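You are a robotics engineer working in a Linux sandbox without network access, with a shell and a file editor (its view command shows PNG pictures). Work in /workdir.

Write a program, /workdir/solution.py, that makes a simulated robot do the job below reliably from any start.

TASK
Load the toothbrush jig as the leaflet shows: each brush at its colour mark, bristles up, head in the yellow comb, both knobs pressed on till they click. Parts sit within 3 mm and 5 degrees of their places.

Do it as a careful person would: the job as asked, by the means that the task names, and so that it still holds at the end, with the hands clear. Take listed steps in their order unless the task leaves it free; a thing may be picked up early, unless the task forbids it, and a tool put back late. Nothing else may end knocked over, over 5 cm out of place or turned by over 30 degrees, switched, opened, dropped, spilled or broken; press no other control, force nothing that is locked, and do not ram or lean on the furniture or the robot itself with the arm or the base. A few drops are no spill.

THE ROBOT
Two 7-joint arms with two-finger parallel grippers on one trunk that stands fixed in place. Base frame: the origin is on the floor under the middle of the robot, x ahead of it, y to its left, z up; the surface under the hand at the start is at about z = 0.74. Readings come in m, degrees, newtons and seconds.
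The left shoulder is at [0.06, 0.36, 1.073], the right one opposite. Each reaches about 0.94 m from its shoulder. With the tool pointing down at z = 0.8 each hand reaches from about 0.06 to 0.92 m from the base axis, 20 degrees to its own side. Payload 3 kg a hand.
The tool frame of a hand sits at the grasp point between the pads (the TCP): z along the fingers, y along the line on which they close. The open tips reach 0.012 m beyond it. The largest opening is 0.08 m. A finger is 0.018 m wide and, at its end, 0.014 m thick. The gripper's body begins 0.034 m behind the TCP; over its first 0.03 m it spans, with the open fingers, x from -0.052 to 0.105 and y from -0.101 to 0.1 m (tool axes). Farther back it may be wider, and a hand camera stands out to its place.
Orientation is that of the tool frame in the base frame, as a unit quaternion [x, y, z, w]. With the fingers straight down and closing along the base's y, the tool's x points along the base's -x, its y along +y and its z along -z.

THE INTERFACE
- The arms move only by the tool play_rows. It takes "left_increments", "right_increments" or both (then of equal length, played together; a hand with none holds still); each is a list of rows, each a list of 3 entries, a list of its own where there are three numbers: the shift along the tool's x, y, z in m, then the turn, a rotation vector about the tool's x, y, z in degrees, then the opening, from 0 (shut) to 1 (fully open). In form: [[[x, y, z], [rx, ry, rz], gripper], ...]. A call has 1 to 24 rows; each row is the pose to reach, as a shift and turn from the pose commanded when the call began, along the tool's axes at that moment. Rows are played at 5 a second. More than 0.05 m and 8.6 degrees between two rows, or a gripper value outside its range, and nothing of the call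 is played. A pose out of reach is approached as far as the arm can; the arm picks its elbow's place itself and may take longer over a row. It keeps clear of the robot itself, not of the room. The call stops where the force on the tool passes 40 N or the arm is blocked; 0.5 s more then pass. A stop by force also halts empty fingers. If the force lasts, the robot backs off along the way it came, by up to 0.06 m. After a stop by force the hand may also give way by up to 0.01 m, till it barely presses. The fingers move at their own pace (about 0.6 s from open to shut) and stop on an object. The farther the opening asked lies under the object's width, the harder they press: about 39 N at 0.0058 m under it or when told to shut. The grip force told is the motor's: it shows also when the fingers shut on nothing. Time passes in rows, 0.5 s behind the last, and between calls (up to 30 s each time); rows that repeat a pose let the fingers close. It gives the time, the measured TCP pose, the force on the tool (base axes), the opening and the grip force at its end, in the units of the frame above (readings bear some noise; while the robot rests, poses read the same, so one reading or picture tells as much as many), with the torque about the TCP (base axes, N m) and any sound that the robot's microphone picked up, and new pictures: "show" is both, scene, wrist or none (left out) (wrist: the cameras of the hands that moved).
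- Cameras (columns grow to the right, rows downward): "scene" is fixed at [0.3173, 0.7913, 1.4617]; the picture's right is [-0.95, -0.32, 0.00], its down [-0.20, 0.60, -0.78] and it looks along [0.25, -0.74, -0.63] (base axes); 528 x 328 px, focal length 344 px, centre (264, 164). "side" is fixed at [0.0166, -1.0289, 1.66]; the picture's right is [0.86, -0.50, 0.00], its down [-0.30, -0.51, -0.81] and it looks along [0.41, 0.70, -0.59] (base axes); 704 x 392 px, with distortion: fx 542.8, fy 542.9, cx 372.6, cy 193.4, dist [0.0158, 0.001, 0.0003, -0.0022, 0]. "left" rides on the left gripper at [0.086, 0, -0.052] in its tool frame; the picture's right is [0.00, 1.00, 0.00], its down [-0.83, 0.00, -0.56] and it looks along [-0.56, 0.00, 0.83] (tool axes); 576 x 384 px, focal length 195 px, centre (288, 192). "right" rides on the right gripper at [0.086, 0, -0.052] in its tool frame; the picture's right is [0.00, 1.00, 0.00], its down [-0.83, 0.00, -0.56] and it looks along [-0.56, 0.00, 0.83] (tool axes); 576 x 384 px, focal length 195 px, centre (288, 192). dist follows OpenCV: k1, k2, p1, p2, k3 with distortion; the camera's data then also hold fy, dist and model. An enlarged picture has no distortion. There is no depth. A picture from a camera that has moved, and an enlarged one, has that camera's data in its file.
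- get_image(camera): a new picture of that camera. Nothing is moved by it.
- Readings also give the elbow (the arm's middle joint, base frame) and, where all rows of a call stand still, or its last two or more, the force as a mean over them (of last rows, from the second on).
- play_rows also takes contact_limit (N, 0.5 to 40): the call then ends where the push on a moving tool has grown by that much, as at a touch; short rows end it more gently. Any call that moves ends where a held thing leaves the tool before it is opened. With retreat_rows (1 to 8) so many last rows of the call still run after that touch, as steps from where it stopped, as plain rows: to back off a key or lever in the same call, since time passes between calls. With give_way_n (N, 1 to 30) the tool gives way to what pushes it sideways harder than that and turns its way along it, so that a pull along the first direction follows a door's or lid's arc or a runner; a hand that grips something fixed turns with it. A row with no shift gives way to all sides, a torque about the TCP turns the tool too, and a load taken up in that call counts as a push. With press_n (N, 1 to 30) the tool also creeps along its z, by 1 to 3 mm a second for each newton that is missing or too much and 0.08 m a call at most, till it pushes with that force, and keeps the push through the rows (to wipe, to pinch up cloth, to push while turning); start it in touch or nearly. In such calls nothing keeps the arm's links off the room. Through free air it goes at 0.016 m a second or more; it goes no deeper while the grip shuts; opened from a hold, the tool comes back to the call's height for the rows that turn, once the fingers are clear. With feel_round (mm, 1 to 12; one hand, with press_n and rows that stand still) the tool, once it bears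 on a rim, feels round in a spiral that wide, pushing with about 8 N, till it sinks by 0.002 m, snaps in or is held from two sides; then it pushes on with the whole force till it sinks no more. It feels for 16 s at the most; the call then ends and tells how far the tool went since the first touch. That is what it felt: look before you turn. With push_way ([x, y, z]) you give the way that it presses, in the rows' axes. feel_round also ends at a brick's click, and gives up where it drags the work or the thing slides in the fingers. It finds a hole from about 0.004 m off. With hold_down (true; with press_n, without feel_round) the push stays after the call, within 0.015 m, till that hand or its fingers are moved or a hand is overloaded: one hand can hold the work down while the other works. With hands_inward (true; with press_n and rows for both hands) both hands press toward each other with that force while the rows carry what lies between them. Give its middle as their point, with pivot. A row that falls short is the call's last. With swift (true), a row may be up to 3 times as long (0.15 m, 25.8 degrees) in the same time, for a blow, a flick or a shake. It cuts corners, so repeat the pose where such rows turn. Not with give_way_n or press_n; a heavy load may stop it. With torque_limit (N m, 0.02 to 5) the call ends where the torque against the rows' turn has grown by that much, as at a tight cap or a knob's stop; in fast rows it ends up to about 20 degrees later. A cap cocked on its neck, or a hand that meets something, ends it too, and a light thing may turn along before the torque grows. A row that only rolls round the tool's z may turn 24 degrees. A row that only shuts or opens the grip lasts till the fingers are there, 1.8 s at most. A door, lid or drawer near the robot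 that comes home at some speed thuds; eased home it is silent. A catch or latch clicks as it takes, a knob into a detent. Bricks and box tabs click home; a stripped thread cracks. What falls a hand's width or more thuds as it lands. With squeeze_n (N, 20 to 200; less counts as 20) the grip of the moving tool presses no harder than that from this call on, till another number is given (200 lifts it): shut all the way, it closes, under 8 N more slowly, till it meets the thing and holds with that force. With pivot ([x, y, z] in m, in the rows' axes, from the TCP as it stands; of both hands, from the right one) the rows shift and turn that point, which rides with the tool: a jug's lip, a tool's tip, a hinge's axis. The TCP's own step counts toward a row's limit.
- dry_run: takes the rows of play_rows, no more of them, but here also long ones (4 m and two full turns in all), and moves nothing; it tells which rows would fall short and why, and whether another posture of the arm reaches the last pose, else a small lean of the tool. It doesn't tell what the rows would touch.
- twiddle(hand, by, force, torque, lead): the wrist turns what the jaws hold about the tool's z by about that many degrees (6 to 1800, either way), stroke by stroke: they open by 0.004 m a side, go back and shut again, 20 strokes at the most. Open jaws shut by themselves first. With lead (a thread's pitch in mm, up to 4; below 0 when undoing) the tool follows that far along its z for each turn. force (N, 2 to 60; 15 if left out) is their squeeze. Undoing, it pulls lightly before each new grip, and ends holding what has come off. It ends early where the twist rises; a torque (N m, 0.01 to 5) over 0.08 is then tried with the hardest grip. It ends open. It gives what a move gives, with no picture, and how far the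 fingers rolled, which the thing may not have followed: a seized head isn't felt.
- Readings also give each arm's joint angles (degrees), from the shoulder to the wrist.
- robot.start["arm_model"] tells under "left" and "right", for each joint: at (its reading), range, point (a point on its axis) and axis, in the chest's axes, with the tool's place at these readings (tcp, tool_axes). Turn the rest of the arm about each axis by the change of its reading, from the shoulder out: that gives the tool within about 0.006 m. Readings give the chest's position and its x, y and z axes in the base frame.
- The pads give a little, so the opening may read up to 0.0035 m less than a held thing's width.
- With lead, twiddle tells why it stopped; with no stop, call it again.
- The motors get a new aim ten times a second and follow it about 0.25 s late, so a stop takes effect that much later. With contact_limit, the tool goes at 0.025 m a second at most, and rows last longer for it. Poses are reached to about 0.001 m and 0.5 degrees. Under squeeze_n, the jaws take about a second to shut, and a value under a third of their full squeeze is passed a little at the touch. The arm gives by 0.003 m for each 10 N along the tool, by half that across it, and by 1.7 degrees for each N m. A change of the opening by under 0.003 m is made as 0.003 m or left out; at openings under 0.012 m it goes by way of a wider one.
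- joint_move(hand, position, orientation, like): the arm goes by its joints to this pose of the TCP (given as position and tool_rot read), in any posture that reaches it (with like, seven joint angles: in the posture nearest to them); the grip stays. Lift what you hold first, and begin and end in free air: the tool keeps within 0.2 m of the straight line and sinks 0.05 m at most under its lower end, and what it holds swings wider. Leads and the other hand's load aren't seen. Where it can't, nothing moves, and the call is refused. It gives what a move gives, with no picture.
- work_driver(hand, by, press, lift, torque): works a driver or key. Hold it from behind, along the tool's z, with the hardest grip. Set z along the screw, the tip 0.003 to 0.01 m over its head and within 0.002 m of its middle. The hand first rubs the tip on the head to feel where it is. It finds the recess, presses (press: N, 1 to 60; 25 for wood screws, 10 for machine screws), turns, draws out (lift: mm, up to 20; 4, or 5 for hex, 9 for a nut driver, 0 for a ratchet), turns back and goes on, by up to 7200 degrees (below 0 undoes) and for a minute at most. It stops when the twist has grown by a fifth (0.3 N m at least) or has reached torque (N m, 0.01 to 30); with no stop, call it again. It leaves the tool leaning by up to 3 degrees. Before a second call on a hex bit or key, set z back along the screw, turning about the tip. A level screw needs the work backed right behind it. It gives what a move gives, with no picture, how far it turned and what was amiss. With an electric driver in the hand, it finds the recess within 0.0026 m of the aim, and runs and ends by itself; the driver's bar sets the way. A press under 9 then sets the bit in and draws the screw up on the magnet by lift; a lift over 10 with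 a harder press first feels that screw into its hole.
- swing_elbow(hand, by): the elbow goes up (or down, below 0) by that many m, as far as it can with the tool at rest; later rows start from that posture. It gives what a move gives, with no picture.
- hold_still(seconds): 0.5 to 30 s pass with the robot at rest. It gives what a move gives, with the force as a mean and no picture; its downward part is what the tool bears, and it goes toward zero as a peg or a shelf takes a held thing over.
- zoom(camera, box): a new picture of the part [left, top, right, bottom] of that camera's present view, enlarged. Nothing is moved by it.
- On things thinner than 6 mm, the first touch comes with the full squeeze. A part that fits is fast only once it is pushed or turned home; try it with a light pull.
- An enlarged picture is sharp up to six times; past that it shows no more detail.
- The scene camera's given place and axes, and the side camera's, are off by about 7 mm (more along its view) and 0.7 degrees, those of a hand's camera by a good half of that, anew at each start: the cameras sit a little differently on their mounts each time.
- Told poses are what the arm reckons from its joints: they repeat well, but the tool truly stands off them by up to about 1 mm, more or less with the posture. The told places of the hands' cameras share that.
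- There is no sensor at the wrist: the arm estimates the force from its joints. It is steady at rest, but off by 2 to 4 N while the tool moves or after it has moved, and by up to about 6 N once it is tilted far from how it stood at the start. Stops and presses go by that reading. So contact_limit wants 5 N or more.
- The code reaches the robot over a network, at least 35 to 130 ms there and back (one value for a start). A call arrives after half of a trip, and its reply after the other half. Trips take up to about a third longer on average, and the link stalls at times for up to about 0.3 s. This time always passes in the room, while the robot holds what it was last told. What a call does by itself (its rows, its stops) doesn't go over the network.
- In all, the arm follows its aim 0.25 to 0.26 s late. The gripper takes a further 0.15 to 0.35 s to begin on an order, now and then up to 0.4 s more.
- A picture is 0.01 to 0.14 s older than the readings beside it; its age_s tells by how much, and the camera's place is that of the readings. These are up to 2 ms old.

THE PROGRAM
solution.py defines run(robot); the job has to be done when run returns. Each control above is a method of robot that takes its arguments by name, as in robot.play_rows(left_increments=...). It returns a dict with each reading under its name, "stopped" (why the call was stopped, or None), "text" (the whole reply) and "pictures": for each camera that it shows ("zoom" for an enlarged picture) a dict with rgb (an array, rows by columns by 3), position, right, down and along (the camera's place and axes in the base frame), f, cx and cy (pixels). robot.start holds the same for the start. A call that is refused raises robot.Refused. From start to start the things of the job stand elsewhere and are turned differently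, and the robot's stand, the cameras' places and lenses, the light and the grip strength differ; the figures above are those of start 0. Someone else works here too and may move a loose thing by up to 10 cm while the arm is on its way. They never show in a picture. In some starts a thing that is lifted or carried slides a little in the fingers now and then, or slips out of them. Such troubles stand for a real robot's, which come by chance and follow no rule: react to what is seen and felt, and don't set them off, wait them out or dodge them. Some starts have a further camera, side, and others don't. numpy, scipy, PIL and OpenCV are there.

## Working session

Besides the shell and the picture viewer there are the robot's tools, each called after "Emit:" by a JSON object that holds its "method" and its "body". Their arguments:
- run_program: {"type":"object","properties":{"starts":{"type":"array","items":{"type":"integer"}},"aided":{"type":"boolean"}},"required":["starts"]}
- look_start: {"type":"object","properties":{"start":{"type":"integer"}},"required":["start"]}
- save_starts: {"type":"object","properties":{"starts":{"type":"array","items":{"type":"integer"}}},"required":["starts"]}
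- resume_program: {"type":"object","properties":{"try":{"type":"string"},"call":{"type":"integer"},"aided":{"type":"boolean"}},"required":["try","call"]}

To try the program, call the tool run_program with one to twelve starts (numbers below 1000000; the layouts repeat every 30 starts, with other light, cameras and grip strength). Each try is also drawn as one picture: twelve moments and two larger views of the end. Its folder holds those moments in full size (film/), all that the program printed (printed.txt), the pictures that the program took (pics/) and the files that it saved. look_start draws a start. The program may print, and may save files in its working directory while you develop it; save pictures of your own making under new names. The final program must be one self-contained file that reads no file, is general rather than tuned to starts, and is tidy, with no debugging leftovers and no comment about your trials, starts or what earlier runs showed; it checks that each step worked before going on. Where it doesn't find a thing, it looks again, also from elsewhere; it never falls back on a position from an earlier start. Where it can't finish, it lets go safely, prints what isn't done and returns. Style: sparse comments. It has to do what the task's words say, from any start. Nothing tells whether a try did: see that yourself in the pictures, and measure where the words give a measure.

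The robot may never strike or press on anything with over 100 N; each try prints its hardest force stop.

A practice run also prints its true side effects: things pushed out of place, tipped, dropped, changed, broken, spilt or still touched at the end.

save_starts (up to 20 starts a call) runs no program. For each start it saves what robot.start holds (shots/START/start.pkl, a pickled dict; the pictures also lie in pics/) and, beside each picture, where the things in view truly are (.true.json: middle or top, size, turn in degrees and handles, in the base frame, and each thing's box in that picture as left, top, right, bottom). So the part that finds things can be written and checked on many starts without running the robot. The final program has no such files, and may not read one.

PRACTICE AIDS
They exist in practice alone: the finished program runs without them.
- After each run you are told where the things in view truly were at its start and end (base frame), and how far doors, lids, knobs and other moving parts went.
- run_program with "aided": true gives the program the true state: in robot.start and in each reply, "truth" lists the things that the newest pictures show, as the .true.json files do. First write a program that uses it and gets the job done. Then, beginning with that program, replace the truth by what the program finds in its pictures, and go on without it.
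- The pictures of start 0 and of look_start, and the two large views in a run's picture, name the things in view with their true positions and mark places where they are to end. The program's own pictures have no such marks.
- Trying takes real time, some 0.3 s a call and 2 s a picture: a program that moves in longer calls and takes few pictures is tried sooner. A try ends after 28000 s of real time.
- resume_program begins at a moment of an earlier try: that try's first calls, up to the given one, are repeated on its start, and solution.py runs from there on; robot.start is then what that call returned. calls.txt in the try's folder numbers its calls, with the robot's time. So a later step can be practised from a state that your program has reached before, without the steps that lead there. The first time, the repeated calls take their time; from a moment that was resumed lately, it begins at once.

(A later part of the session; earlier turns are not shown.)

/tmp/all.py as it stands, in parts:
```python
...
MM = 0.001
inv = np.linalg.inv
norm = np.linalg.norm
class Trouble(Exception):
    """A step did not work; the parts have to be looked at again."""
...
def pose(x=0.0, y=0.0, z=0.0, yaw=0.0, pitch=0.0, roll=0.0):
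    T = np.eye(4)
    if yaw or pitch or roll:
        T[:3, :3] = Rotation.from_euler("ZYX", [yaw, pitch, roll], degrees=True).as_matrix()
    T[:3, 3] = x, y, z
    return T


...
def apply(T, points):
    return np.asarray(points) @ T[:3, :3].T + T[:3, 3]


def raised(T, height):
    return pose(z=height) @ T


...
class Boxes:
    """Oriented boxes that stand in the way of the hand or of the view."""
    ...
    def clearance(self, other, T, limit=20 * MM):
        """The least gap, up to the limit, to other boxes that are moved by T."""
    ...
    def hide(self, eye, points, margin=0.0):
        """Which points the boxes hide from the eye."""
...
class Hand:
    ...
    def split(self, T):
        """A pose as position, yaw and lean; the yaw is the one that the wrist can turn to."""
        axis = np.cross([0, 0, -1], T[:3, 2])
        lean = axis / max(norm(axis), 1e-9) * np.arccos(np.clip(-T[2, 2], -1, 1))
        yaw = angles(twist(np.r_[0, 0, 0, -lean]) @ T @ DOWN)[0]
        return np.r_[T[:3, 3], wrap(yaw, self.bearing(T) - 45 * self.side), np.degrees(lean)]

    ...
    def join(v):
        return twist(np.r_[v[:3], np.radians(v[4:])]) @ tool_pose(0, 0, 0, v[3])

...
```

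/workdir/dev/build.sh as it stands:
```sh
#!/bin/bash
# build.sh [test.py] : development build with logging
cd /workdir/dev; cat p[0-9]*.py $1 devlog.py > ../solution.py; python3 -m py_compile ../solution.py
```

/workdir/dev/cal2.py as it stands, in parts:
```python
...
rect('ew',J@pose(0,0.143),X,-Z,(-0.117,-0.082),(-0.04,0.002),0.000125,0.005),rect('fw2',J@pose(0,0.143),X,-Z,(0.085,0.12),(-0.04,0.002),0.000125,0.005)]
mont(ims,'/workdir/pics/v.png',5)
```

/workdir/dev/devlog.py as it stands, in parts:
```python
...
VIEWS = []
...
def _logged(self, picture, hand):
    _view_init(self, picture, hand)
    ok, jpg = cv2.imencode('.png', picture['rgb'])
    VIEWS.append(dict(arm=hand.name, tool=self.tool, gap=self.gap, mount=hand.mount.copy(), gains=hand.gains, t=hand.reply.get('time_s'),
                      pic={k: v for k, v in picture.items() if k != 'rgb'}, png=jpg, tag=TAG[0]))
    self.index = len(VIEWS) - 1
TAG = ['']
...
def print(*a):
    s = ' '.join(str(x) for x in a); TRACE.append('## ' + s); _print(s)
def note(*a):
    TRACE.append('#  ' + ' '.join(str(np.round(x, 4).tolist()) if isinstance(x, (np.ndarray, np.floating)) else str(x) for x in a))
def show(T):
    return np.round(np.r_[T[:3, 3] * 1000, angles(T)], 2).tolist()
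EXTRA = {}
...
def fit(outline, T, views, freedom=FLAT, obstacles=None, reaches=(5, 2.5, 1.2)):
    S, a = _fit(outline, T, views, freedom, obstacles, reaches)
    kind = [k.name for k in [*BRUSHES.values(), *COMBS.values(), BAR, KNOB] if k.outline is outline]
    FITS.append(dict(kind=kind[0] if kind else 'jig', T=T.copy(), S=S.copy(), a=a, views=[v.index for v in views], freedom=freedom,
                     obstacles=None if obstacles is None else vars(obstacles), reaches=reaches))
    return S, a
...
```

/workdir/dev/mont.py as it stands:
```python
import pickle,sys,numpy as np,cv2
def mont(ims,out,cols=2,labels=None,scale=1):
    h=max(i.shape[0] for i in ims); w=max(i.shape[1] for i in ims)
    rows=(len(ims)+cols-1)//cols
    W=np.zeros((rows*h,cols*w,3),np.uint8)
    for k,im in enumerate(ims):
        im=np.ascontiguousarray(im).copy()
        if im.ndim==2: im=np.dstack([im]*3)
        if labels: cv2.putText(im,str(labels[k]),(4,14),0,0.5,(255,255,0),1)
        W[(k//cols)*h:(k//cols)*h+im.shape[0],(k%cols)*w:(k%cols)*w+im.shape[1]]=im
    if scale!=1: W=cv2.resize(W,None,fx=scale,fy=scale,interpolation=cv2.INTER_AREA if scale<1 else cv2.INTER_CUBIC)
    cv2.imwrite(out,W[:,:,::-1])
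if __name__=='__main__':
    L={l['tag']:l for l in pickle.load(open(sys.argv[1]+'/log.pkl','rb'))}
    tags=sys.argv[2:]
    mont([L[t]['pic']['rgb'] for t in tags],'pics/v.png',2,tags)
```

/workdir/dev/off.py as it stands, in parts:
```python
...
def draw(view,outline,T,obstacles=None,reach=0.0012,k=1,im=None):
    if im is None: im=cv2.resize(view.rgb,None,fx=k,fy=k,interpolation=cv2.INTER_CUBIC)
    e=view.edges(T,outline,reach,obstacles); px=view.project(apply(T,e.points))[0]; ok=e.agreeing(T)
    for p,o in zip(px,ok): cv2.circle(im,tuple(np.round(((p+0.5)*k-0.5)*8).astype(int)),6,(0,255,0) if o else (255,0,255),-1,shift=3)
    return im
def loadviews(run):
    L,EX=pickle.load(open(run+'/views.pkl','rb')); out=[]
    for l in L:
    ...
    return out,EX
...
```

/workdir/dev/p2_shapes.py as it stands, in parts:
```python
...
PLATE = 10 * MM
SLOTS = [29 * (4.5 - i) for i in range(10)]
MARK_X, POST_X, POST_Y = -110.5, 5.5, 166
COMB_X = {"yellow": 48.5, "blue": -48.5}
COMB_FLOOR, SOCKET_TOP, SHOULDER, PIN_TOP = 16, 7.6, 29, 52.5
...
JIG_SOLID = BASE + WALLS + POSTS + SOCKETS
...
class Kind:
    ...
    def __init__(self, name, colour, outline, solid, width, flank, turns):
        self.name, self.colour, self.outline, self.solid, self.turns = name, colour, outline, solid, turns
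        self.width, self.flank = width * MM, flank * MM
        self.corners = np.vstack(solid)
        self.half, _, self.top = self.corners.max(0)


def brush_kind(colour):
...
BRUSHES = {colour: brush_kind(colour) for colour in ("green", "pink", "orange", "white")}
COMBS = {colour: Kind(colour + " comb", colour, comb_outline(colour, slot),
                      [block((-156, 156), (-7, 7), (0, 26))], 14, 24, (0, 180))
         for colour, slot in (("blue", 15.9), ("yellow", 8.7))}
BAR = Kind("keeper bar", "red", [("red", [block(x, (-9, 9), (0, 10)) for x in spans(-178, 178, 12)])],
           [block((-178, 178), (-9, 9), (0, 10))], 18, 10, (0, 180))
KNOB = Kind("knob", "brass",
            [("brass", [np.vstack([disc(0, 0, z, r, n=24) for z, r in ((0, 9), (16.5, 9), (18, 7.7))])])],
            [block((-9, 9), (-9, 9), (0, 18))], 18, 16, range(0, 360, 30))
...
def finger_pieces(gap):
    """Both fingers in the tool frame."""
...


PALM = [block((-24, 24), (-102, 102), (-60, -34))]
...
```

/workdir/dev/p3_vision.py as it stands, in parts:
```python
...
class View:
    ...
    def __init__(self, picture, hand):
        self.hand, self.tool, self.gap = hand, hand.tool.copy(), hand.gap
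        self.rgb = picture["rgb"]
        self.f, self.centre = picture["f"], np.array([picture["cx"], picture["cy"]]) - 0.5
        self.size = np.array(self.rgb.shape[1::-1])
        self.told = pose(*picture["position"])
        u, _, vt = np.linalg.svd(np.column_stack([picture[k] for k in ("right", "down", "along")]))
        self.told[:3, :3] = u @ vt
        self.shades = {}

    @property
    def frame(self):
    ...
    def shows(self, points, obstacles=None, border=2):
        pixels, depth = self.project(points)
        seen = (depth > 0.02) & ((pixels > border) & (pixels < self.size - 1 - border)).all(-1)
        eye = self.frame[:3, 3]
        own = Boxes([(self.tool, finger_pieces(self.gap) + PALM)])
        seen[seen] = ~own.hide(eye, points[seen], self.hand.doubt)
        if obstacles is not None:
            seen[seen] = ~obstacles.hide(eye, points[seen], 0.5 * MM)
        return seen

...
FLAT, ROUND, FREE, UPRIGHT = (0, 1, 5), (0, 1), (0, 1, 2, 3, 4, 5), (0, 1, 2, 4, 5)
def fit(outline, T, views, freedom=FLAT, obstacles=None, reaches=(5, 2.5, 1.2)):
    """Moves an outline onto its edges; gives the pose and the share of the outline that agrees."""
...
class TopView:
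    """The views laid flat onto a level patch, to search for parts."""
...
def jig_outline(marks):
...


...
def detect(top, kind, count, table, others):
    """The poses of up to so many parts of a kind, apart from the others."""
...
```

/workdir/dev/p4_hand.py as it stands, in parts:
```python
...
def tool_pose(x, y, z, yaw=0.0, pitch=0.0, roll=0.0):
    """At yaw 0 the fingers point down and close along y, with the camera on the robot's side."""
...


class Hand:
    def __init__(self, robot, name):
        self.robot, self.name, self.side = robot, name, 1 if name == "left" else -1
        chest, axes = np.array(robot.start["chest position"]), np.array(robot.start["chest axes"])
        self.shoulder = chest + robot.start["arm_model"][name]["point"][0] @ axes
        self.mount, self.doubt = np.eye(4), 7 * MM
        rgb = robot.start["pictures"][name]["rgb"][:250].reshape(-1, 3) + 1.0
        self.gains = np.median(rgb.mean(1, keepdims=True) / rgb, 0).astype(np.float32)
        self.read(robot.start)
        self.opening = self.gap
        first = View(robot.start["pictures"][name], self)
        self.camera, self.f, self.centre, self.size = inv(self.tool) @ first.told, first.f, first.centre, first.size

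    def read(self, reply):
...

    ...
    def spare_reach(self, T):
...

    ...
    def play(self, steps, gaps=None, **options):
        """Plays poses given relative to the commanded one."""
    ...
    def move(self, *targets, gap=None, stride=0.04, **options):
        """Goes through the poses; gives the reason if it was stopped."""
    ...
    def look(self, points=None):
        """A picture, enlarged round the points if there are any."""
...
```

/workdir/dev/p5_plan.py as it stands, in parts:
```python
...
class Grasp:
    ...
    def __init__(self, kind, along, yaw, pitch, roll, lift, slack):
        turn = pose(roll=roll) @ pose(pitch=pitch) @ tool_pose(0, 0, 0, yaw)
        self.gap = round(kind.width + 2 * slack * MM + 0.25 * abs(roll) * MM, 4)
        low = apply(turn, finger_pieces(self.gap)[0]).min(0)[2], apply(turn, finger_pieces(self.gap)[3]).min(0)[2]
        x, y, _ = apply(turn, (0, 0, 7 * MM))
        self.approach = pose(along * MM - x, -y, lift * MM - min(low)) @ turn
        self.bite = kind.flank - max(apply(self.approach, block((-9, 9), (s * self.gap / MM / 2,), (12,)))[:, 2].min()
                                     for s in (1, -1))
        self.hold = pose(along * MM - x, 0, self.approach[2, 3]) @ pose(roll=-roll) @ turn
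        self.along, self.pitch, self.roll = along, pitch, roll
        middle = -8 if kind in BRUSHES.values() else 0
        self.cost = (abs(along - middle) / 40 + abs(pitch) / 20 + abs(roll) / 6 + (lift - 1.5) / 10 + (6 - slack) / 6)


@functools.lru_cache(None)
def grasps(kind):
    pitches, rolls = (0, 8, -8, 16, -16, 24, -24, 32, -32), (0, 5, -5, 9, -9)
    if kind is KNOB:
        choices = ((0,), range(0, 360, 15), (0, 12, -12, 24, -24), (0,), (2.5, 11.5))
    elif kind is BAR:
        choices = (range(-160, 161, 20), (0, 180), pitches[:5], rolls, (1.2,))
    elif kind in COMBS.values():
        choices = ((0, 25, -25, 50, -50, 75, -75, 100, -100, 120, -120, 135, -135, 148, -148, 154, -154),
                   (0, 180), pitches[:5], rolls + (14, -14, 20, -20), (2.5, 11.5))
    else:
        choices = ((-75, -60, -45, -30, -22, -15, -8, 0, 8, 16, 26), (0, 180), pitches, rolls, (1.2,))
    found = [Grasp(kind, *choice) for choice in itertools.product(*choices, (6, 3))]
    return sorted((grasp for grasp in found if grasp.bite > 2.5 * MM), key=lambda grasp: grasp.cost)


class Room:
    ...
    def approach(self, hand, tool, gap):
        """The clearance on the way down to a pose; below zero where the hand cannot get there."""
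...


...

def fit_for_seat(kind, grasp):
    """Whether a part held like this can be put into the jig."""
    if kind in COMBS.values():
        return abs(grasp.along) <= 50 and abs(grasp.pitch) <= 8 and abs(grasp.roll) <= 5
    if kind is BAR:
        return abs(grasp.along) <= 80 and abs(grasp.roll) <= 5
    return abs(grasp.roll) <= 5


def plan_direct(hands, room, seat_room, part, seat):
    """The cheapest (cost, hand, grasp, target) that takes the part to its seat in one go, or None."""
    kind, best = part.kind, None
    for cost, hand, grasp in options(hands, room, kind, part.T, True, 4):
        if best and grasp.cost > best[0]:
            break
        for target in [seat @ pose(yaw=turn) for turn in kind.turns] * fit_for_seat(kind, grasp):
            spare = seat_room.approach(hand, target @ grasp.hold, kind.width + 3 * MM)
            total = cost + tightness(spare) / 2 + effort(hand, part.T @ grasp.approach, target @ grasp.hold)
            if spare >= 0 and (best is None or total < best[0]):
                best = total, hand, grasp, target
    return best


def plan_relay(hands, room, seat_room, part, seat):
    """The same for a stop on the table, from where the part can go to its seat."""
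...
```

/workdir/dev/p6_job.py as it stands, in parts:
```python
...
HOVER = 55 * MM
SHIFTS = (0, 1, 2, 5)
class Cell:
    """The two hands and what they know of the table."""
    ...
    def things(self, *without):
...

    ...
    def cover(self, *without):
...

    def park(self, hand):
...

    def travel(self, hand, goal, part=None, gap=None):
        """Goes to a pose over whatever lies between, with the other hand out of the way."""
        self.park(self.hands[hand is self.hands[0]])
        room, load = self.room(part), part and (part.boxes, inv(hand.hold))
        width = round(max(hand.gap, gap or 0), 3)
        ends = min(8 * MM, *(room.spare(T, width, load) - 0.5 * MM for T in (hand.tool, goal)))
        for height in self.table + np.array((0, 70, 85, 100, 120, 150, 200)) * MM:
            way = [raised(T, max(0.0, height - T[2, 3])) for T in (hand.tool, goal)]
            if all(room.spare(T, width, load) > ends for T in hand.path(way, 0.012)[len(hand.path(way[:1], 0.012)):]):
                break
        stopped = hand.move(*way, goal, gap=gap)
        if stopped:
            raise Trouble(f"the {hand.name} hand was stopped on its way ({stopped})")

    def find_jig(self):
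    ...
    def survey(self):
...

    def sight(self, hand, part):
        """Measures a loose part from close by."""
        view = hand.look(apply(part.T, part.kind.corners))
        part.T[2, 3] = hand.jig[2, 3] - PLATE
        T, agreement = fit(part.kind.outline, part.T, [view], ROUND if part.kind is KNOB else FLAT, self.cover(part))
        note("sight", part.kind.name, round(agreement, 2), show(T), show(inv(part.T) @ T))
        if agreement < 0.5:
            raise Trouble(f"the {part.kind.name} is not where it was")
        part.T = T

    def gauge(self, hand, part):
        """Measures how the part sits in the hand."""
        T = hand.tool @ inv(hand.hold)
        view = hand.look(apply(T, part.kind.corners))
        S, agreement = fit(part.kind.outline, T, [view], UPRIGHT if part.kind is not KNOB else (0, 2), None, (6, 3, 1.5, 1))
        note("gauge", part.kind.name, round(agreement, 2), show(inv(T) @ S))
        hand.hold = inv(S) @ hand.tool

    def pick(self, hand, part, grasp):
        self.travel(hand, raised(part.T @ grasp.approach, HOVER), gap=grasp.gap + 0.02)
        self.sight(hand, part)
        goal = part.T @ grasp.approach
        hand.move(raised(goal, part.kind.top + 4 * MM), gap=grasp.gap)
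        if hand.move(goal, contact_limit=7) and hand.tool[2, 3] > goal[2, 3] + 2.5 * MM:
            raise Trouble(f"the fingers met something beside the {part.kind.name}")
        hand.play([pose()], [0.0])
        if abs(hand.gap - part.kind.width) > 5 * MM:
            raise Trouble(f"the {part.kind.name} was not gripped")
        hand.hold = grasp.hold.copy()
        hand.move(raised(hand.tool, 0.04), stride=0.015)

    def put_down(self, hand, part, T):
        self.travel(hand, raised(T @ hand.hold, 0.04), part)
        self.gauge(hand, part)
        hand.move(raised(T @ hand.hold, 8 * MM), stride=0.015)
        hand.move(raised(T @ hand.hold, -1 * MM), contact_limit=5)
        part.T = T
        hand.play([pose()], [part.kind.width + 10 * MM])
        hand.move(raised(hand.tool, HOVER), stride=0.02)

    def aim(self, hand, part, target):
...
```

```bash
cd /workdir/dev; python3 - <<'E'
s=open('p3_vision.py').read()
s=s.replace('''        self.shades = {}

    @property''','''        self.shades, self.own = {}, [(self.tool, finger_pieces(self.gap) + PALM)]

    @property''')
s=s.replace('''        own = Boxes([(self.tool, finger_pieces(self.gap) + PALM)])
        seen[seen] = ~own.hide(''','''        seen[seen] = ~Boxes(self.own).hide(''')
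open('p3_vision.py','w').write(s)

s=open('p4_hand.py').read()
s=s.replace("self.mount, self.doubt = np.eye(4), 7 * MM","self.mount, self.doubt = np.eye(4), 7 * MM\n        self.jig, self.part, self.hold = None, None, None")
open('p4_hand.py','w').write(s)

s=open('p5_plan.py').read()
s=s.replace("choices = (range(-160, 161, 20), (0, 180)","choices = ((90, -90, 0, 45, -45, 125, -125, 160, -160), (0, 180)")
s=s.replace('''        self.along, self.pitch, self.roll = along, pitch, roll
        middle = -8 if kind in BRUSHES.values() else 0
''','''        self.along, self.pitch, self.roll = along, pitch, roll
        # The bar is held so that one of its holes lies under the camera.
        middle = -8 if kind in BRUSHES.values() else (90 if yaw else -90) if kind is BAR else 0
        self.off = abs(along - middle)
''').replace("(abs(along - middle) / 40","(self.off / 40")
a=s.index('def fit_for_seat'); b=s.index('def plan_direct')
s=s[:a]+'''def fit_for_seat(kind, grasp):
    """Whether a part held like this can be put into the jig."""
    off, pitch = (0, 16) if kind is BAR else (25, 8) if kind in COMBS.values() else (40, 32)
    return grasp.off <= off and abs(grasp.pitch) <= pitch and abs(grasp.roll) <= 5


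'''+s[b:]
s+='''def plan_drag(hands, room, part):
    """The (hand, tool pose, shift) that draws a part nearer by the fingertips laid on it, or None."""
    kind, best = part.kind, None
    tips = np.vstack(finger_pieces(0.0))
    places = (-50, -25, 0) if kind in BRUSHES.values() else (0, 45, -45, 90, -90, 130, -130)
    for hand, along, pitch, flip in itertools.product(hands, places, (0, 12, 24, 32, 38), (180, 0)):
        point = apply(part.T, (along * MM, 0, kind.back))
        bearing = np.degrees(np.arctan2(*(point - hand.shoulder)[1::-1]))
        turn = pose(yaw=bearing, pitch=-pitch) @ tool_pose(0, 0, 0, flip)
        low = apply(turn, tips)
        tool = pose(*point - low[low[:, 2] < low[:, 2].min() + 1e-4].mean(0)) @ turn
        if hand.spare_reach(tool) < 3 * MM or room.approach(hand, tool, 0.0) < 0:
            continue
        for heading in range(0, 360, 15):
            way = pose(yaw=heading)[:3, 0]
            if kind.back > kind.width and abs(way @ part.T[:3, 0]) < 0.9:
                continue
            for length in np.arange(0.015, 0.11, 0.015):
                shift = pose(*way * length)
                free = room.boxes.clearance(part.boxes, shift @ part.T, 0.03)
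                if free < min(0.024, room.boxes.clearance(part.boxes, part.T, 0.03) - MM) or room.approach(hand, shift @ tool, 0.0) < 0:
                    break
                cost = norm((shift @ part.T)[:2, 3] - hand.shoulder[:2]) + abs(along) / 4000 + pitch / 4000 - free / 2
                if best is None or cost < best[0]:
                    best = cost, hand, tool, way * length
    return best and best[1:]


'''
open('p5_plan.py','w').write(s)
s=open('p2_shapes.py').read()
s=s.replace("        self.half, _, self.top = self.corners.max(0)\n","        self.half, _, self.top = self.corners.max(0)\n        self.back = solid[0][:, 2].max()\n")
open('p2_shapes.py','w').write(s)

s=open('p6_job.py').read()
a=s.index('    def sight(self')
s=s[:a]+'''    def sight(self, hand, part):
        """Measures a loose part from close by."""
        view = hand.look(apply(part.T, part.kind.corners))
        part.T[2, 3] = hand.jig[2, 3] - PLATE
        T, agreement = fit(part.kind.outline, part.T, [view], ROUND if part.kind is KNOB else FLAT, self.cover(part),
                           (10, 5, 2.5, 1.2))
        note("sight", part.kind.name, round(agreement, 2), show(T), show(inv(part.T) @ T))
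        if agreement < 0.4:
            raise Trouble(f"the {part.kind.name} is not where it was")
        part.T = T

    def gauge(self, hand):
        """Measures how the part sits in the hand; gives the view."""
        kind, T = hand.part.kind, hand.tool @ inv(hand.hold)
        view = hand.look()
        S, agreement = fit(kind.outline, T, [view], (0, 1, 2) if kind is KNOB else UPRIGHT, None, (7, 3, 1.5, 1))
        note("gauge", kind.name, round(agreement, 2), show(inv(T) @ S))
        hand.hold = inv(S) @ hand.tool
        view.own.append((S, kind.solid))
        return view

    def pick(self, hand, part, grasp):
        self.travel(hand, raised(part.T @ grasp.approach, HOVER), grasp.gap + 0.02)
        self.sight(hand, part)
        goal = part.T @ grasp.approach
        hand.move(raised(goal, part.kind.top + 4 * MM), gap=grasp.gap)
        if hand.move(goal, contact_limit=7) and hand.tool[2, 3] > goal[2, 3] + 2.5 * MM:
            raise Trouble(f"the fingers met something beside the {part.kind.name}")
        hand.play([pose()], [0.0])
        if abs(hand.gap - part.kind.width) > 5 * MM:
            raise Trouble(f"the {part.kind.name} was not gripped")
        hand.part, hand.hold = part, grasp.hold.copy()
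        self.carry(hand, raised(hand.tool, 0.04), stride=0.015)

    def carry(self, hand, *goals, **options):
        stopped = hand.move(*goals, **options)
        if hand.part and hand.gap < 4 * MM:
            raise Trouble(f"the {hand.part.kind.name} slipped out of the fingers")
        if stopped and "contact_limit" not in options:
            raise Trouble(f"the {hand.name} hand was stopped on its way")

    def lower(self, hand, T, height):
        """Lowers the held part from this height until it touches; gives how far it stays above T."""
        self.carry(hand, raised(T @ hand.hold, height), stride=0.015)
        self.carry(hand, raised(T @ hand.hold, -1.5 * MM), contact_limit=5)
        return self.height(hand, T)

    def height(self, hand, T):
        off = inv(T) @ hand.tool @ inv(hand.hold)
        note("off", show(off))
        return off[2, 3]

    def release(self, hand, T, slack=5 * MM):
        hand.part.T, hand.part = T, None
        hand.play([pose()], [hand.gap + 2 * slack])
        hand.move(raised(hand.tool, 0.025), stride=0.012)
        hand.move(raised(hand.tool, HOVER - 0.025), gap=0.045)

    def put_down(self, hand, T):
        self.travel(hand, raised(T @ hand.hold, 0.04))
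        self.gauge(hand)
        self.lower(hand, T, 8 * MM)
        self.release(hand, T)

    def drag(self, hand, part, tool, shift):
        local = inv(part.T) @ tool
        self.travel(hand, raised(tool, HOVER), 0.04)
        self.sight(hand, part)
        tool = part.T @ local
        self.carry(hand, raised(tool, 8 * MM), gap=0.0)
        hand.move(raised(tool, -4 * MM), contact_limit=5)
        down, way = hand.tool[:3, :3].T @ [0, 0, -1], hand.tool[:3, :3].T @ shift
        steps = int(norm(shift) / (6 * MM)) + 1
        hand.play([pose(*way * k / steps) for k in range(1, steps + 1)], press_n=5, push_way=down.tolist())
        hand.move(raised(hand.tool, HOVER + 0.02), gap=0.05)
        part.T = pose(*shift * 0.9) @ part.T
        self.seek(hand, part)

    def seek(self, hand, part):
        """Looks for a part round the place where it was expected."""
        view = hand.look()
        top = TopView([view], part.T[:2, 3], (part.kind.half + 0.06,) * 2, self.cover(part))
        found = detect(top, part.kind, 1, self.table, [(self.jig, JIG_SOLID)] + self.things(part))
        if not found:
            raise Trouble(f"the {part.kind.name} was not found")
        part.T = found[0]

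    def aim(self, hand, local, height, step_back):
        """Measures the jig and the held part from this posture; gives the part's seat."""
        hover = raised(hand.jig @ local @ hand.hold, height)
        views = []
        if step_back:
            self.travel(hand, pose(*hover[:2, 0] * step_back, 0.025) @ hover)
            views.append(self.gauge(hand))
        self.travel(hand, raised(hand.jig @ local @ hand.hold, height))
        views.append(self.gauge(hand))
        outline = jig_outline(self.marks)
        for part in self.parts:
            if part.seated and hand.part.kind in BRUSHES.values() and part.kind in COMBS.values():
                outline += [(shade, [apply(part.seat, piece) for piece in pieces]) for shade, pieces in part.kind.outline[:1]]
        combs = [part for part in self.parts if part.kind in COMBS.values()] * (hand.part.kind in BRUSHES.values())
        jig, agreement = fit(outline, hand.jig, views, SHIFTS if step_back else FLAT, self.cover(hand.part, *combs), (2.5, 1.2))
        note("aim", round(agreement, 2), show(inv(hand.jig) @ jig))
        return jig @ local

    def wiggle(self, hand, seat, size):
        """Feels for the seat along a small rectangle, with a light push."""
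        axes = hand.tool[:3, :3].T @ seat[:3, :3]
        loop = [(1, -1.5), (1, -0.5), (1, 0.5), (1, 1.5), (-1, 1.5), (-1, 0.5), (-1, -0.5), (-1, -1.5)]
        rows = [pose(*axes @ (x * size, y * size, 0)) for x, y in loop * 2] + [pose()] * 3
        hand.play(rows, press_n=4, push_way=(-axes[:, 2]).tolist())
        return self.height(hand, seat)

    def seat_comb(self, hand, local):
        seat = self.aim(hand, local, 16 * MM, 0.09)
        high = self.lower(hand, seat @ TEST[0], 11 * MM)
        for size in (1.3, 1.8, 2.5):
            if high > 1.8 * MM:
                high = self.wiggle(hand, seat, size * MM)
        self.release(hand, seat)

    def seat_brush(self, hand, local):
        seat = self.aim(hand, local, 22 * MM, 0)
        self.lower(hand, seat, 13 * MM)
        self.release(hand, seat, 1.8 * MM)

    def seat_bar(self, hand, local):
        seat = self.aim(hand, local, 36 * MM, 0.03)
        high = self.lower(hand, seat, 29 * MM)
        if high > 2 * MM:
            high = self.wiggle(hand, seat, 1.5 * MM)
        self.release(hand, seat, 3 * MM)

    def seat_knob(self, hand, local):
        seat = self.aim(hand, local, 24 * MM, 0.07)
        high = self.lower(hand, seat, 17 * MM)
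        down = (hand.tool[:3, :3].T @ [0, 0, -1]).tolist()
        if high > 11 * MM:
            hand.play([pose()] * 5, press_n=10, feel_round=4, push_way=down)
            self.height(hand, seat)
        for force in (10, 20, 28):
            hand.play([pose()] * 8, press_n=force, push_way=down)
            self.height(hand, seat)
        self.release(hand, seat)

    def check(self, hand, part):
        view = hand.look(apply(part.T, part.kind.corners))
        S, agreement = fit(part.kind.outline, part.T, [view], (0, 1, 2) if part.kind is KNOB else UPRIGHT, None, (5, 2.5, 1.2))
        note("check", part.kind.name, round(agreement, 2), show(inv(part.T) @ S))

    def load(self, kind, local):
        seat = self.jig @ local
        for _ in range(5):
            TAG[0] = kind.name
            loose = [part for part in self.parts if part.kind is kind and not part.seated]
            part = min(loose, key=lambda part: (-part.T[1, 3] if kind is not KNOB else norm((part.T - seat)[:3, 3])))
            brushes = [other for other in self.parts if other.seated and other.kind in BRUSHES.values()]
            room, seat_room = self.room(part), self.room(part, *brushes)
            plan = plan_direct(self.hands, room, seat_room, part, seat)
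            if plan:
                _, hand, grasp, target = plan
                note("direct", kind.name, hand.name, grasp.along, grasp.pitch, grasp.roll, grasp.gap)
                self.pick(hand, part, grasp)
                part.seat = inv(self.jig) @ target
                (self.seat_knob if kind is KNOB else self.seat_bar if kind is BAR else
                 self.seat_comb if kind in COMBS.values() else self.seat_brush)(hand, part.seat)
                part.seated = True
                self.check(hand, part)
                return
            plan = plan_relay(self.hands, room, seat_room, part, seat)
            if plan:
                _, hand, grasp, stop = plan
                note("relay", kind.name, hand.name, grasp.along, grasp.pitch, grasp.roll, grasp.gap, show(stop))
                self.pick(hand, part, grasp)
                self.put_down(hand, stop)
                continue
            hand, tool, shift = plan_drag(self.hands, room, part)
            note("drag", kind.name, hand.name, show(tool), shift)
            self.drag(hand, part, tool, shift)

    def steps(self):
        yield from ((COMBS[colour], pose(COMB_X[colour] * MM, yaw=90)) for colour in COMBS)
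        yield from ((BRUSHES[colour], pose(0, y * MM, COMB_FLOOR * MM)) for colour, y in zip(self.marks, SLOTS))
        yield BAR, pose(POST_X * MM, 0, SHOULDER * MM, 90)
        yield from ((KNOB, pose(POST_X * MM, y * MM, SHOULDER * MM + BAR.top)) for y in (POST_Y, -POST_Y))


TEST = [pose()]
'''
s=s.replace('''    def travel(self, hand, goal, part=None, gap=None):''','''    def travel(self, hand, goal, gap=None):''')
s=s.replace("room, load = self.room(part), part and (part.boxes, inv(hand.hold))","room, load = self.room(hand.part), hand.part and (hand.part.boxes, inv(hand.hold))")
s=s.replace('''        stopped = hand.move(*way, goal, gap=gap)
        if stopped:
            raise Trouble(f"the {hand.name} hand was stopped on its way ({stopped})")
''','''        self.carry(hand, *way, goal, gap=gap)
''')
open('p6_job.py','w').write(s)
E
cat > t_a.py <<'E'
def run(robot):
    c = Cell(robot); c.survey(); EXTRA.update({h.name: (h.jig, h.mount) for h in c.hands})
    try:
        for k, (kind, local) in enumerate(c.steps()):
            TEST[0] = pose(1.2 * MM, 1.2 * MM, 0, 0.4) if k == 0 else pose(-1.0 * MM, 0, 0, -0.6)
            c.load(kind, local)
    except Trouble as t:
        print('TROUBLE', t)
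        for h in c.hands: h.look()
        return
    for h in c.hands: c.park(h)
E
./build.sh t_a.py
```

```text
(no output)
```

Emit:
{"method": "run_program", "body": {"starts": [0]}}

```text
start 0: the program ran to its end; ended at 496 s after 288 calls; force stops 0; side effects: none; picture: runs/012_start0/film.png
truly, at the start (base frame, m): handle comb middle [0.387, -0.007, 0.753], turned -99.0 degrees; neck comb middle [0.804, 0.033, 0.753], turned 92.0 degrees; sample toothbrush middle [0.458, 0.307, 0.749], turned 116.0 degrees; sample toothbrush middle [0.477, -0.406, 0.749], turned -124.0 degrees; sample toothbrush middle [0.676, 0.297, 0.749], turned 94.0 degrees; sample toothbrush middle [0.596, -0.355, 0.749], turned 112.0 degrees; sample toothbrush middle [0.89, 0.305, 0.749], turned 14.0 degrees; sample toothbrush middle [0.713, -0.412, 0.749], turned -89.0 degrees; sample toothbrush middle [0.619, 0.36, 0.749], turned 94.0 degrees; sample toothbrush middle [0.841, -0.359, 0.749], turned 147.0 degrees; sample toothbrush middle [0.679, -0.346, 0.749], turned 92.0 degrees; sample toothbrush middle [0.752, 0.312, 0.749], turned -85.0 degrees; keeper bar middle [0.877, -0.05, 0.745], turned -90.0 degrees; push knob middle [0.565, 0.241, 0.749], turned 42.0 degrees; push knob middle [0.414, -0.242, 0.749], turned -73.0 degrees
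truly, at the end (base frame, m): handle comb middle [0.635, -0.049, 0.763], turned -90.0 degrees; neck comb middle [0.732, -0.049, 0.763], turned 90.0 degrees; sample toothbrush middle [0.684, 0.082, 0.775], turned 0.0 degrees; sample toothbrush middle [0.683, 0.053, 0.775], turned 0.0 degrees; sample toothbrush middle [0.684, 0.024, 0.775], turned 0.0 degrees; sample toothbrush middle [0.683, -0.063, 0.775], turned 0.0 degrees; sample toothbrush middle [0.685, -0.034, 0.775], turned 0.0 degrees; sample toothbrush middle [0.684, -0.092, 0.775], turned 0.0 degrees; sample toothbrush middle [0.683, -0.005, 0.775], turned 0.0 degrees; sample toothbrush middle [0.685, -0.121, 0.775], turned 0.0 degrees; sample toothbrush middle [0.686, -0.18, 0.775], turned 0.0 degrees; sample toothbrush middle [0.684, -0.15, 0.775], turned 0.0 degrees; keeper bar middle [0.667, 0.011, 0.798], turned -100.0 degrees; push knob middle [0.69, 0.119, 0.822], turned 46.0 degrees; push knob middle [0.411, -0.163, 0.749], turned -80.0 degrees
TROUBLE the knob is not where it was
real 423 cpu 36
```

```bash
cd /workdir; grep '^#' runs/012_start0/trace.txt | tail -n +22 | sed 's/, /,/g; s/-0\.0\b/0/g; s/^#  //' | awk '{ if ($1=="direct"||$1=="relay"||$1=="drag") printf "\n"; printf "%s | ", $0 }' | sed 's/ brush//g; s/sight [a-z]* *[a-z]* \([0-9.]*\) \[[^]]*\]/S \1/g'
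```

```text
gauge blue comb 0.82 [0.09,-0.78,0.33,-0.05,0.13,0] | gauge blue comb 0.83 [0.1,-0.34,-0.19,0.08,-0.1,0] | aim 0.93 [0.23,-0.37,-0.85,0.22,0,0.0] | off [-0.15,-0.3,8.22,0.03,-0.14,0.16] | off [0.7,0.37,4.62,0.11,-0.38,0.08] | off [0.07,-0.14,0.52,-0.05,0.51,0.0] | check blue comb 0.87 [0.43,0.04,0.64,-0.19,-0.18,0.0] | 
relay yellow comb left 135 0 0 0.026 [500.0,-10.26,739.26,90.0,0,0.0] | S 0.87 [-0.33,1.14,0.0,-0.54,0,0.0] | gauge yellow comb 0.9 [0.85,-0.4,-1.97,0.18,-0.68,0] | off [0.63,1.15,0.49,-0.22,-0.03,0] | 
direct yellow comb right 0 0 0 0.026 | S 0.78 [0.87,0.39,0.0,-0.39,0,0.0] | gauge yellow comb 0.83 [-0.21,-1.5,-0.68,0,0.38,0] | gauge yellow comb 0.84 [-0.12,0.48,0.12,0,-0.13,0.0] | aim 0.57 [-1.66,0.52,-0.43,0.52,0,0.0] | off [0.22,-0.94,8.31,0.13,-0.15,-0.41] | off [-1.02,-2.2,0.52,-0.47,-0.07,-0.65] | check yellow comb 0.9 [-2.31,-2.03,1.56,-0.45,0.41,0] | 
direct green left -15 0 0 0.025 | S 0.88 [-0.23,-0.2,0.0,0.23,0,0.0] | gauge green 0.87 [1.59,-1.56,2.43,-0.44,-0.54,0.0] | aim 0.84 [-0.24,-0.41,0.0,0.13,0,0.0] | off [0.6,0.23,4.48,0.12,-0.2,0.0] | check green 0.89 [1.14,0.38,1.13,0.12,-0.73,0] | 
direct green right -8 0 0 0.025 | S 0.89 [0.18,0.97,0.0,-0.93,0,0.0] | gauge green 0.83 [1.96,-0.11,0.87,-0.23,-0.44,0.0] | aim 0.71 [-0.23,-0.51,0.0,-0.09,0,0.0] | off [1.46,0.57,2.14,0.17,-0.1,-0.11] | check green 0.86 [0.36,1.28,1.36,0.49,-0.82,0] | 
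direct pink left -8 0 0 0.025 | S 0.73 [-0.72,-0.13,0.0,-0.86,0,0.0] | gauge pink 0.9 [2.25,-1.22,2.62,-0.07,-0.8,0.0] | aim 0.83 [-0.59,0.25,0.0,0.05,0,0.0] | off [0.45,0.35,5.12,-0.23,0.11,-0.23] | check pink 0.9 [1.49,0.29,1.27,-0.11,-0.72,0.0] | 
direct white left -8 0 0 0.025 | S 0.92 [-1.0,-0.23,0.0,-0.02,0,0.0] | gauge white 0.71 [0.81,-1.16,1.45,-0.02,-0.39,0] | aim 0.81 [-0.42,0.64,0.0,0.04,0,0.0] | off [0.4,-0.21,1.06,-0.18,-0.05,-0.34] | check white 0.71 [1.57,-0.35,3.36,-0.24,0.22,0] | 
direct white left -8 -16 0 0.025 | S 0.89 [-1.56,-0.06,0.0,0.32,0,0.0] | gauge white 0.73 [-1.04,-1.13,0.19,0.27,2.0,0.0] | aim 0.87 [-0.18,-0.02,0.0,-0.04,0,0.0] | off [-0.12,-0.26,1.0,0.09,-0.3,0.03] | check white 0.71 [-0.91,0.42,-2.72,0.22,2.91,0.01] | 
direct white right -8 0 0 0.025 | S 0.91 [0.35,-2.35,0.0,-0.81,0,0.0] | gauge white 0.8 [0.57,-0.6,-0.06,0.43,2.1,0.02] | aim 0.83 [-0.03,-0.01,0.0,0,0,0.0] | off [0.95,-0.06,1.51,-0.29,-0.07,-0.44] | check white 0.91 [1.87,0.44,-0.3,0.18,-2.12,0] | 
direct white right -8 0 0 0.019 | S 0.87 [-0.4,0.48,0.0,-0.11,0,0.0] | gauge white 0.73 [-0.01,0.57,0.09,0.07,0.14,0.0] | aim 0.77 [0.76,0.2,0.0,-0.16,0,0.0] | off [0.67,0.06,0.77,0.09,-0.2,-0.11] | check white 0.7 [1.09,0.05,2.11,0.02,0.88,0] | 
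direct pink right -8 0 0 0.025 | S 0.78 [-1.27,-1.39,0.0,-0.87,0,0.0] | gauge pink 0.81 [-1.01,-0.36,1.88,0.32,-0.72,0] | aim 0.75 [0.11,0.08,0.0,-0.07,0,0.0] | off [0.67,0.17,2.07,-0.09,0.42,0.11] | check pink 0.83 [1.58,0.29,1.28,-0.03,1.83,0.0] | 
direct orange left -8 -8 0 0.025 | S 0.85 [0.16,0.9,0.0,0.09,0,0.0] | gauge orange 0.86 [1.23,-0.85,0.75,0.22,1.42,0.0] | aim 0.8 [0.22,0.5,0.0,0.11,0,0.0] | off [1.89,-0.07,3.57,0.33,-0.22,-0.14] | check orange 0.81 [0.5,0.16,0.2,0.14,0.62,0.0] | 
direct orange right -15 0 0 0.025 | S 0.72 [0.4,-1.0,0.0,0.77,0,0.0] | gauge orange 0.8 [-1.37,-0.33,1.63,0.04,-0.28,0.0] | aim 0.8 [-0.36,0.07,0.0,0.08,0,0.0] | off [0.87,0.27,1.81,0.27,-0.05,-0.23] | check orange 0.81 [1.28,-0.04,2.53,0.04,-0.01,0] | 
drag keeper bar right [881.35,-179.51,763.88,12.4,-24.0,-180.0] [-0.045,-0.0779,0.0] | S 0.53 [0.03,1.69,0.0,-0.17,0,0.0] | keeper bar 0.8399999737739563 0.89 [846.2,-152.05,739.26,86.15,0,0.0] | 
direct keeper bar right -90 -8 0 0.03 | S 0.81 [-26.74,-0.8,0.0,0.2,0,0.0] | gauge keeper bar 0.49 [2.79,-0.52,-2.32,0.23,-0.93,0] | gauge keeper bar 0.53 [0.6,0.5,-0.31,0.02,0.82,0.0] | aim 0.65 [0.12,-0.05,0.48,0.01,0,0.0] | off [0.4,0.02,0.82,-0.29,-1.03,-0.29] | check keeper bar 0.7 [-14.02,0.07,6.19,-0.42,-4.11,0.02] | 
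direct knob left 0 0 0 0.03 | S 1.0 [-0.01,-0.86,0.0,0.0,0,0.0] | gauge knob 0.9 [2.13,-0.51,-1.41,0.0,0.0,0] | gauge knob 0.94 [-1.08,-0.53,0.83,0,0,0] | aim 0.85 [-0.28,0.28,0.63,-0.03,0,0.0] | off [0.59,-0.22,22.95,0.15,-0.11,-0.34] | off [0.1,0.32,22.75,-1.11,-0.23,-0.11] | off [0.18,0.33,22.75,-0.54,-0.12,-0.11] | off [1.57,0.7,22.36,-0.54,-0.46,-0.23] | off [3.03,0.27,21.96,-0.54,-0.69,-0.34] | check knob 0.17 [-1.07,-2.27,8.19,0,0,0.0] | 
direct knob right 0 0 0 0.03 | S 0.0 [0.0,0.0,0.0,0.0,0,0.0] | ## TROUBLE the knob is not where it was | 
```

View /workdir/runs/012_start0/film.png

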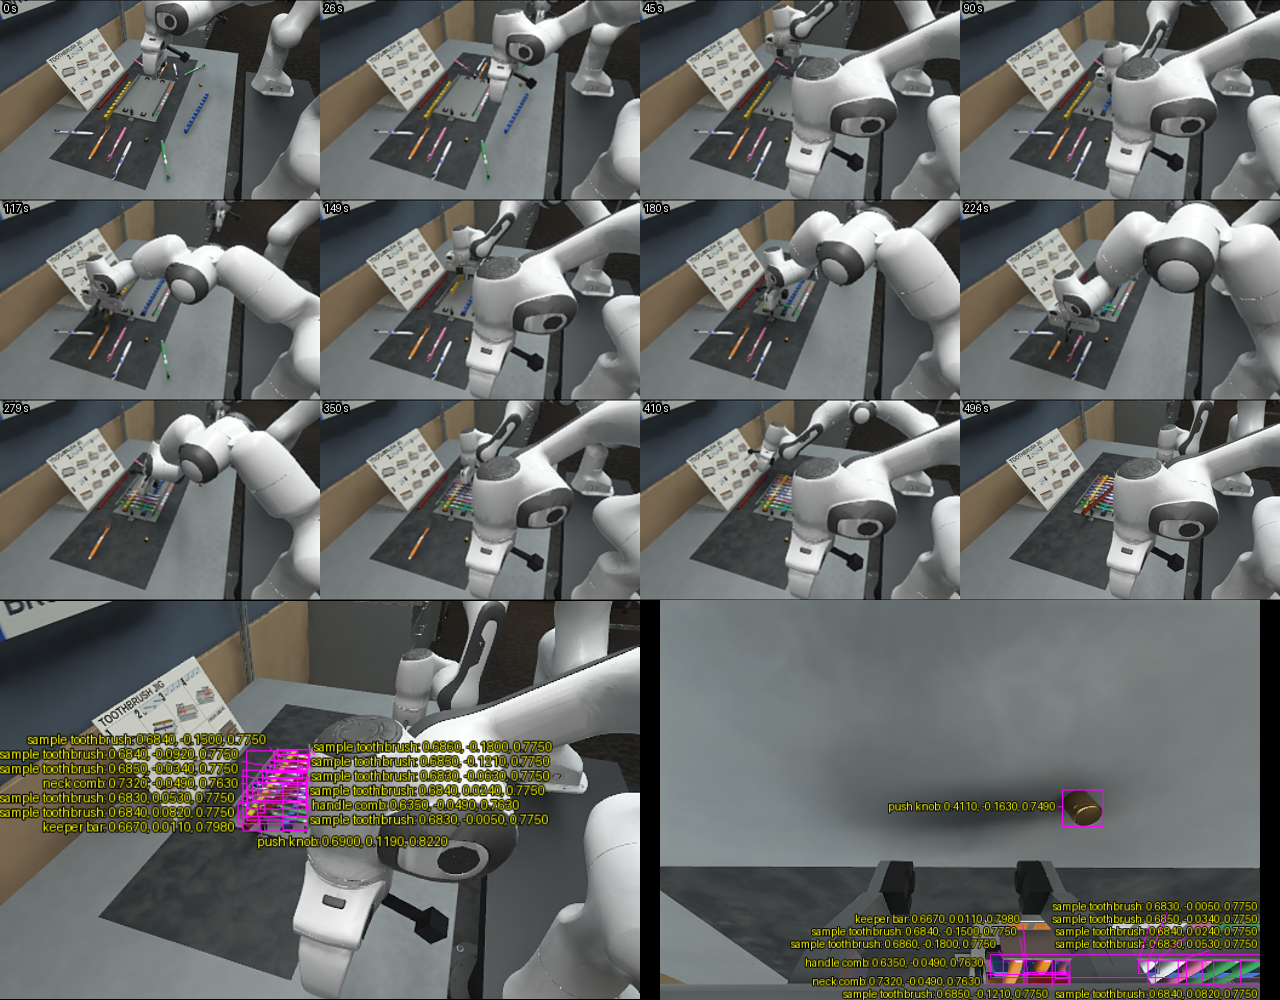

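```bash
cd /workdir/dev; python3 - <<'E'
s=open('devlog.py').read()
s=s.replace("freedom=freedom,","freedom=freedom, outline=None if kind else outline, own=[list(v.own) for v in views], t=views[-1].t,")
s=s.replace("    self.index = len(VIEWS) - 1","    self.index = len(VIEWS) - 1; self.t = hand.reply.get('time_s')")
open('devlog.py','w').write(s)
s=open('off.py').read()
s+='''
KINDS={k.name:k for k in [*BRUSHES.values(), *COMBS.values(), BAR, KNOB]}
def unbox(d):
    if d is None: return None
    b=Boxes.__new__(Boxes); b.__dict__.update(d); return b
def fitlist(EX,kind=None):
    return [(i,f) for i,f in enumerate(EX['fits']) if kind is None or kind in f['kind']]
def fitargs(V,f):
    vs=[V[i] for i in f['views']]
    for v,o in zip(vs,f.get('own',[])): v.own=o
    return (KINDS[f['kind']].outline if f['kind'] in KINDS else f.get('outline')),vs,unbox(f['obstacles'])
'''
open('off.py','w').write(s)
E
cat > vf.py <<'E'
from off import *
V,EX=loadviews('/workdir/runs/'+sys.argv[1])
if len(sys.argv)==2 or not sys.argv[2].isdigit():
    print(' '.join(f"{i}:{f['kind'][:7]}/{len(f['freedom'])}/v{f['views'][-1]}/{f['a']:.2f}" for i,f in fitlist(EX,(sys.argv+[None])[2]) if f['views'][-1]>21 or len(sys.argv)>3))
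else:
    ims=[];lab=[]
    for i in map(int,sys.argv[2:]):
        f=EX['fits'][i]; O,vs,ob=fitargs(V,f)
        O=O or jig_outline('green green pink white white white white pink orange orange'.split())
        for v in vs: ims.append(draw(v,O,f['S'],ob,k=1)); lab.append(f"{i} {f['kind']} v{V.index(v)} {f['a']:.2f}")
    mont(ims,'/workdir/pics/v.png',3 if len(ims)>4 else 2,lab)
E
python3 vf.py 012_start0
```

```text
29:jig/3/v22/0.74 30:blue co/3/v22/0.90 31:blue co/3/v22/0.90 32:blue co/3/v22/0.89 33:blue co/3/v22/0.79 34:blue co/3/v22/0.83 47:white b/3/v22/0.75 53:blue co/3/v23/0.90 54:blue co/5/v24/0.82 55:blue co/5/v25/0.83 56:jig/4/v25/0.93 57:blue co/5/v26/0.87 58:yellow /3/v27/0.87 59:yellow /5/v28/0.90 60:yellow /3/v29/0.78 61:yellow /5/v30/0.83 62:yellow /5/v31/0.84 63:jig/4/v31/0.57 64:yellow /5/v32/0.90 65:green b/3/v33/0.88 66:green b/5/v34/0.87 67:jig/3/v34/0.84 68:green b/5/v35/0.89 69:green b/3/v36/0.89 70:green b/5/v37/0.83 71:jig/3/v37/0.71 72:green b/5/v38/0.86 73:pink br/3/v39/0.73 74:pink br/5/v40/0.90 75:jig/3/v40/0.83 76:pink br/5/v41/0.90 77:white b/3/v42/0.92 78:white b/5/v43/0.71 79:jig/3/v43/0.81 80:white b/5/v44/0.71 81:white b/3/v45/0.89 82:white b/5/v46/0.73 83:jig/3/v46/0.87 84:white b/5/v47/0.71 85:white b/3/v48/0.91 86:white b/5/v49/0.80 87:jig/3/v49/0.83 88:white b/5/v50/0.91 89:white b/3/v51/0.87 90:white b/5/v52/0.73 91:jig/3/v52/0.77 92:white b/5/v53/0.70 93:pink br/3/v54/0.78 94:pink br/5/v55/0.81 95:jig/3/v55/0.75 96:pink br/5/v56/0.83 97:orange /3/v57/0.85 98:orange /5/v58/0.86 99:jig/3/v58/0.80 100:orange /5/v59/0.81 101:orange /3/v60/0.72 102:orange /5/v61/0.80 103:jig/3/v61/0.80 104:orange /5/v62/0.81 105:keeper /3/v63/0.53 106:keeper /3/v64/0.89 107:keeper /3/v65/0.81 108:keeper /5/v66/0.49 109:keeper /5/v67/0.53 110:jig/4/v67/0.65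 111:keeper /5/v68/0.70 112:knob/2/v69/1.00 113:knob/3/v70/0.90 114:knob/3/v71/0.94 115:jig/4/v71/0.85 116:knob/3/v72/0.17 117:knob/2/v73/0.00
```

```bash
cd /workdir/dev; python3 vf.py 012_start0 63 66 74 82 84 106 107 108
```

```text
(no output)
```

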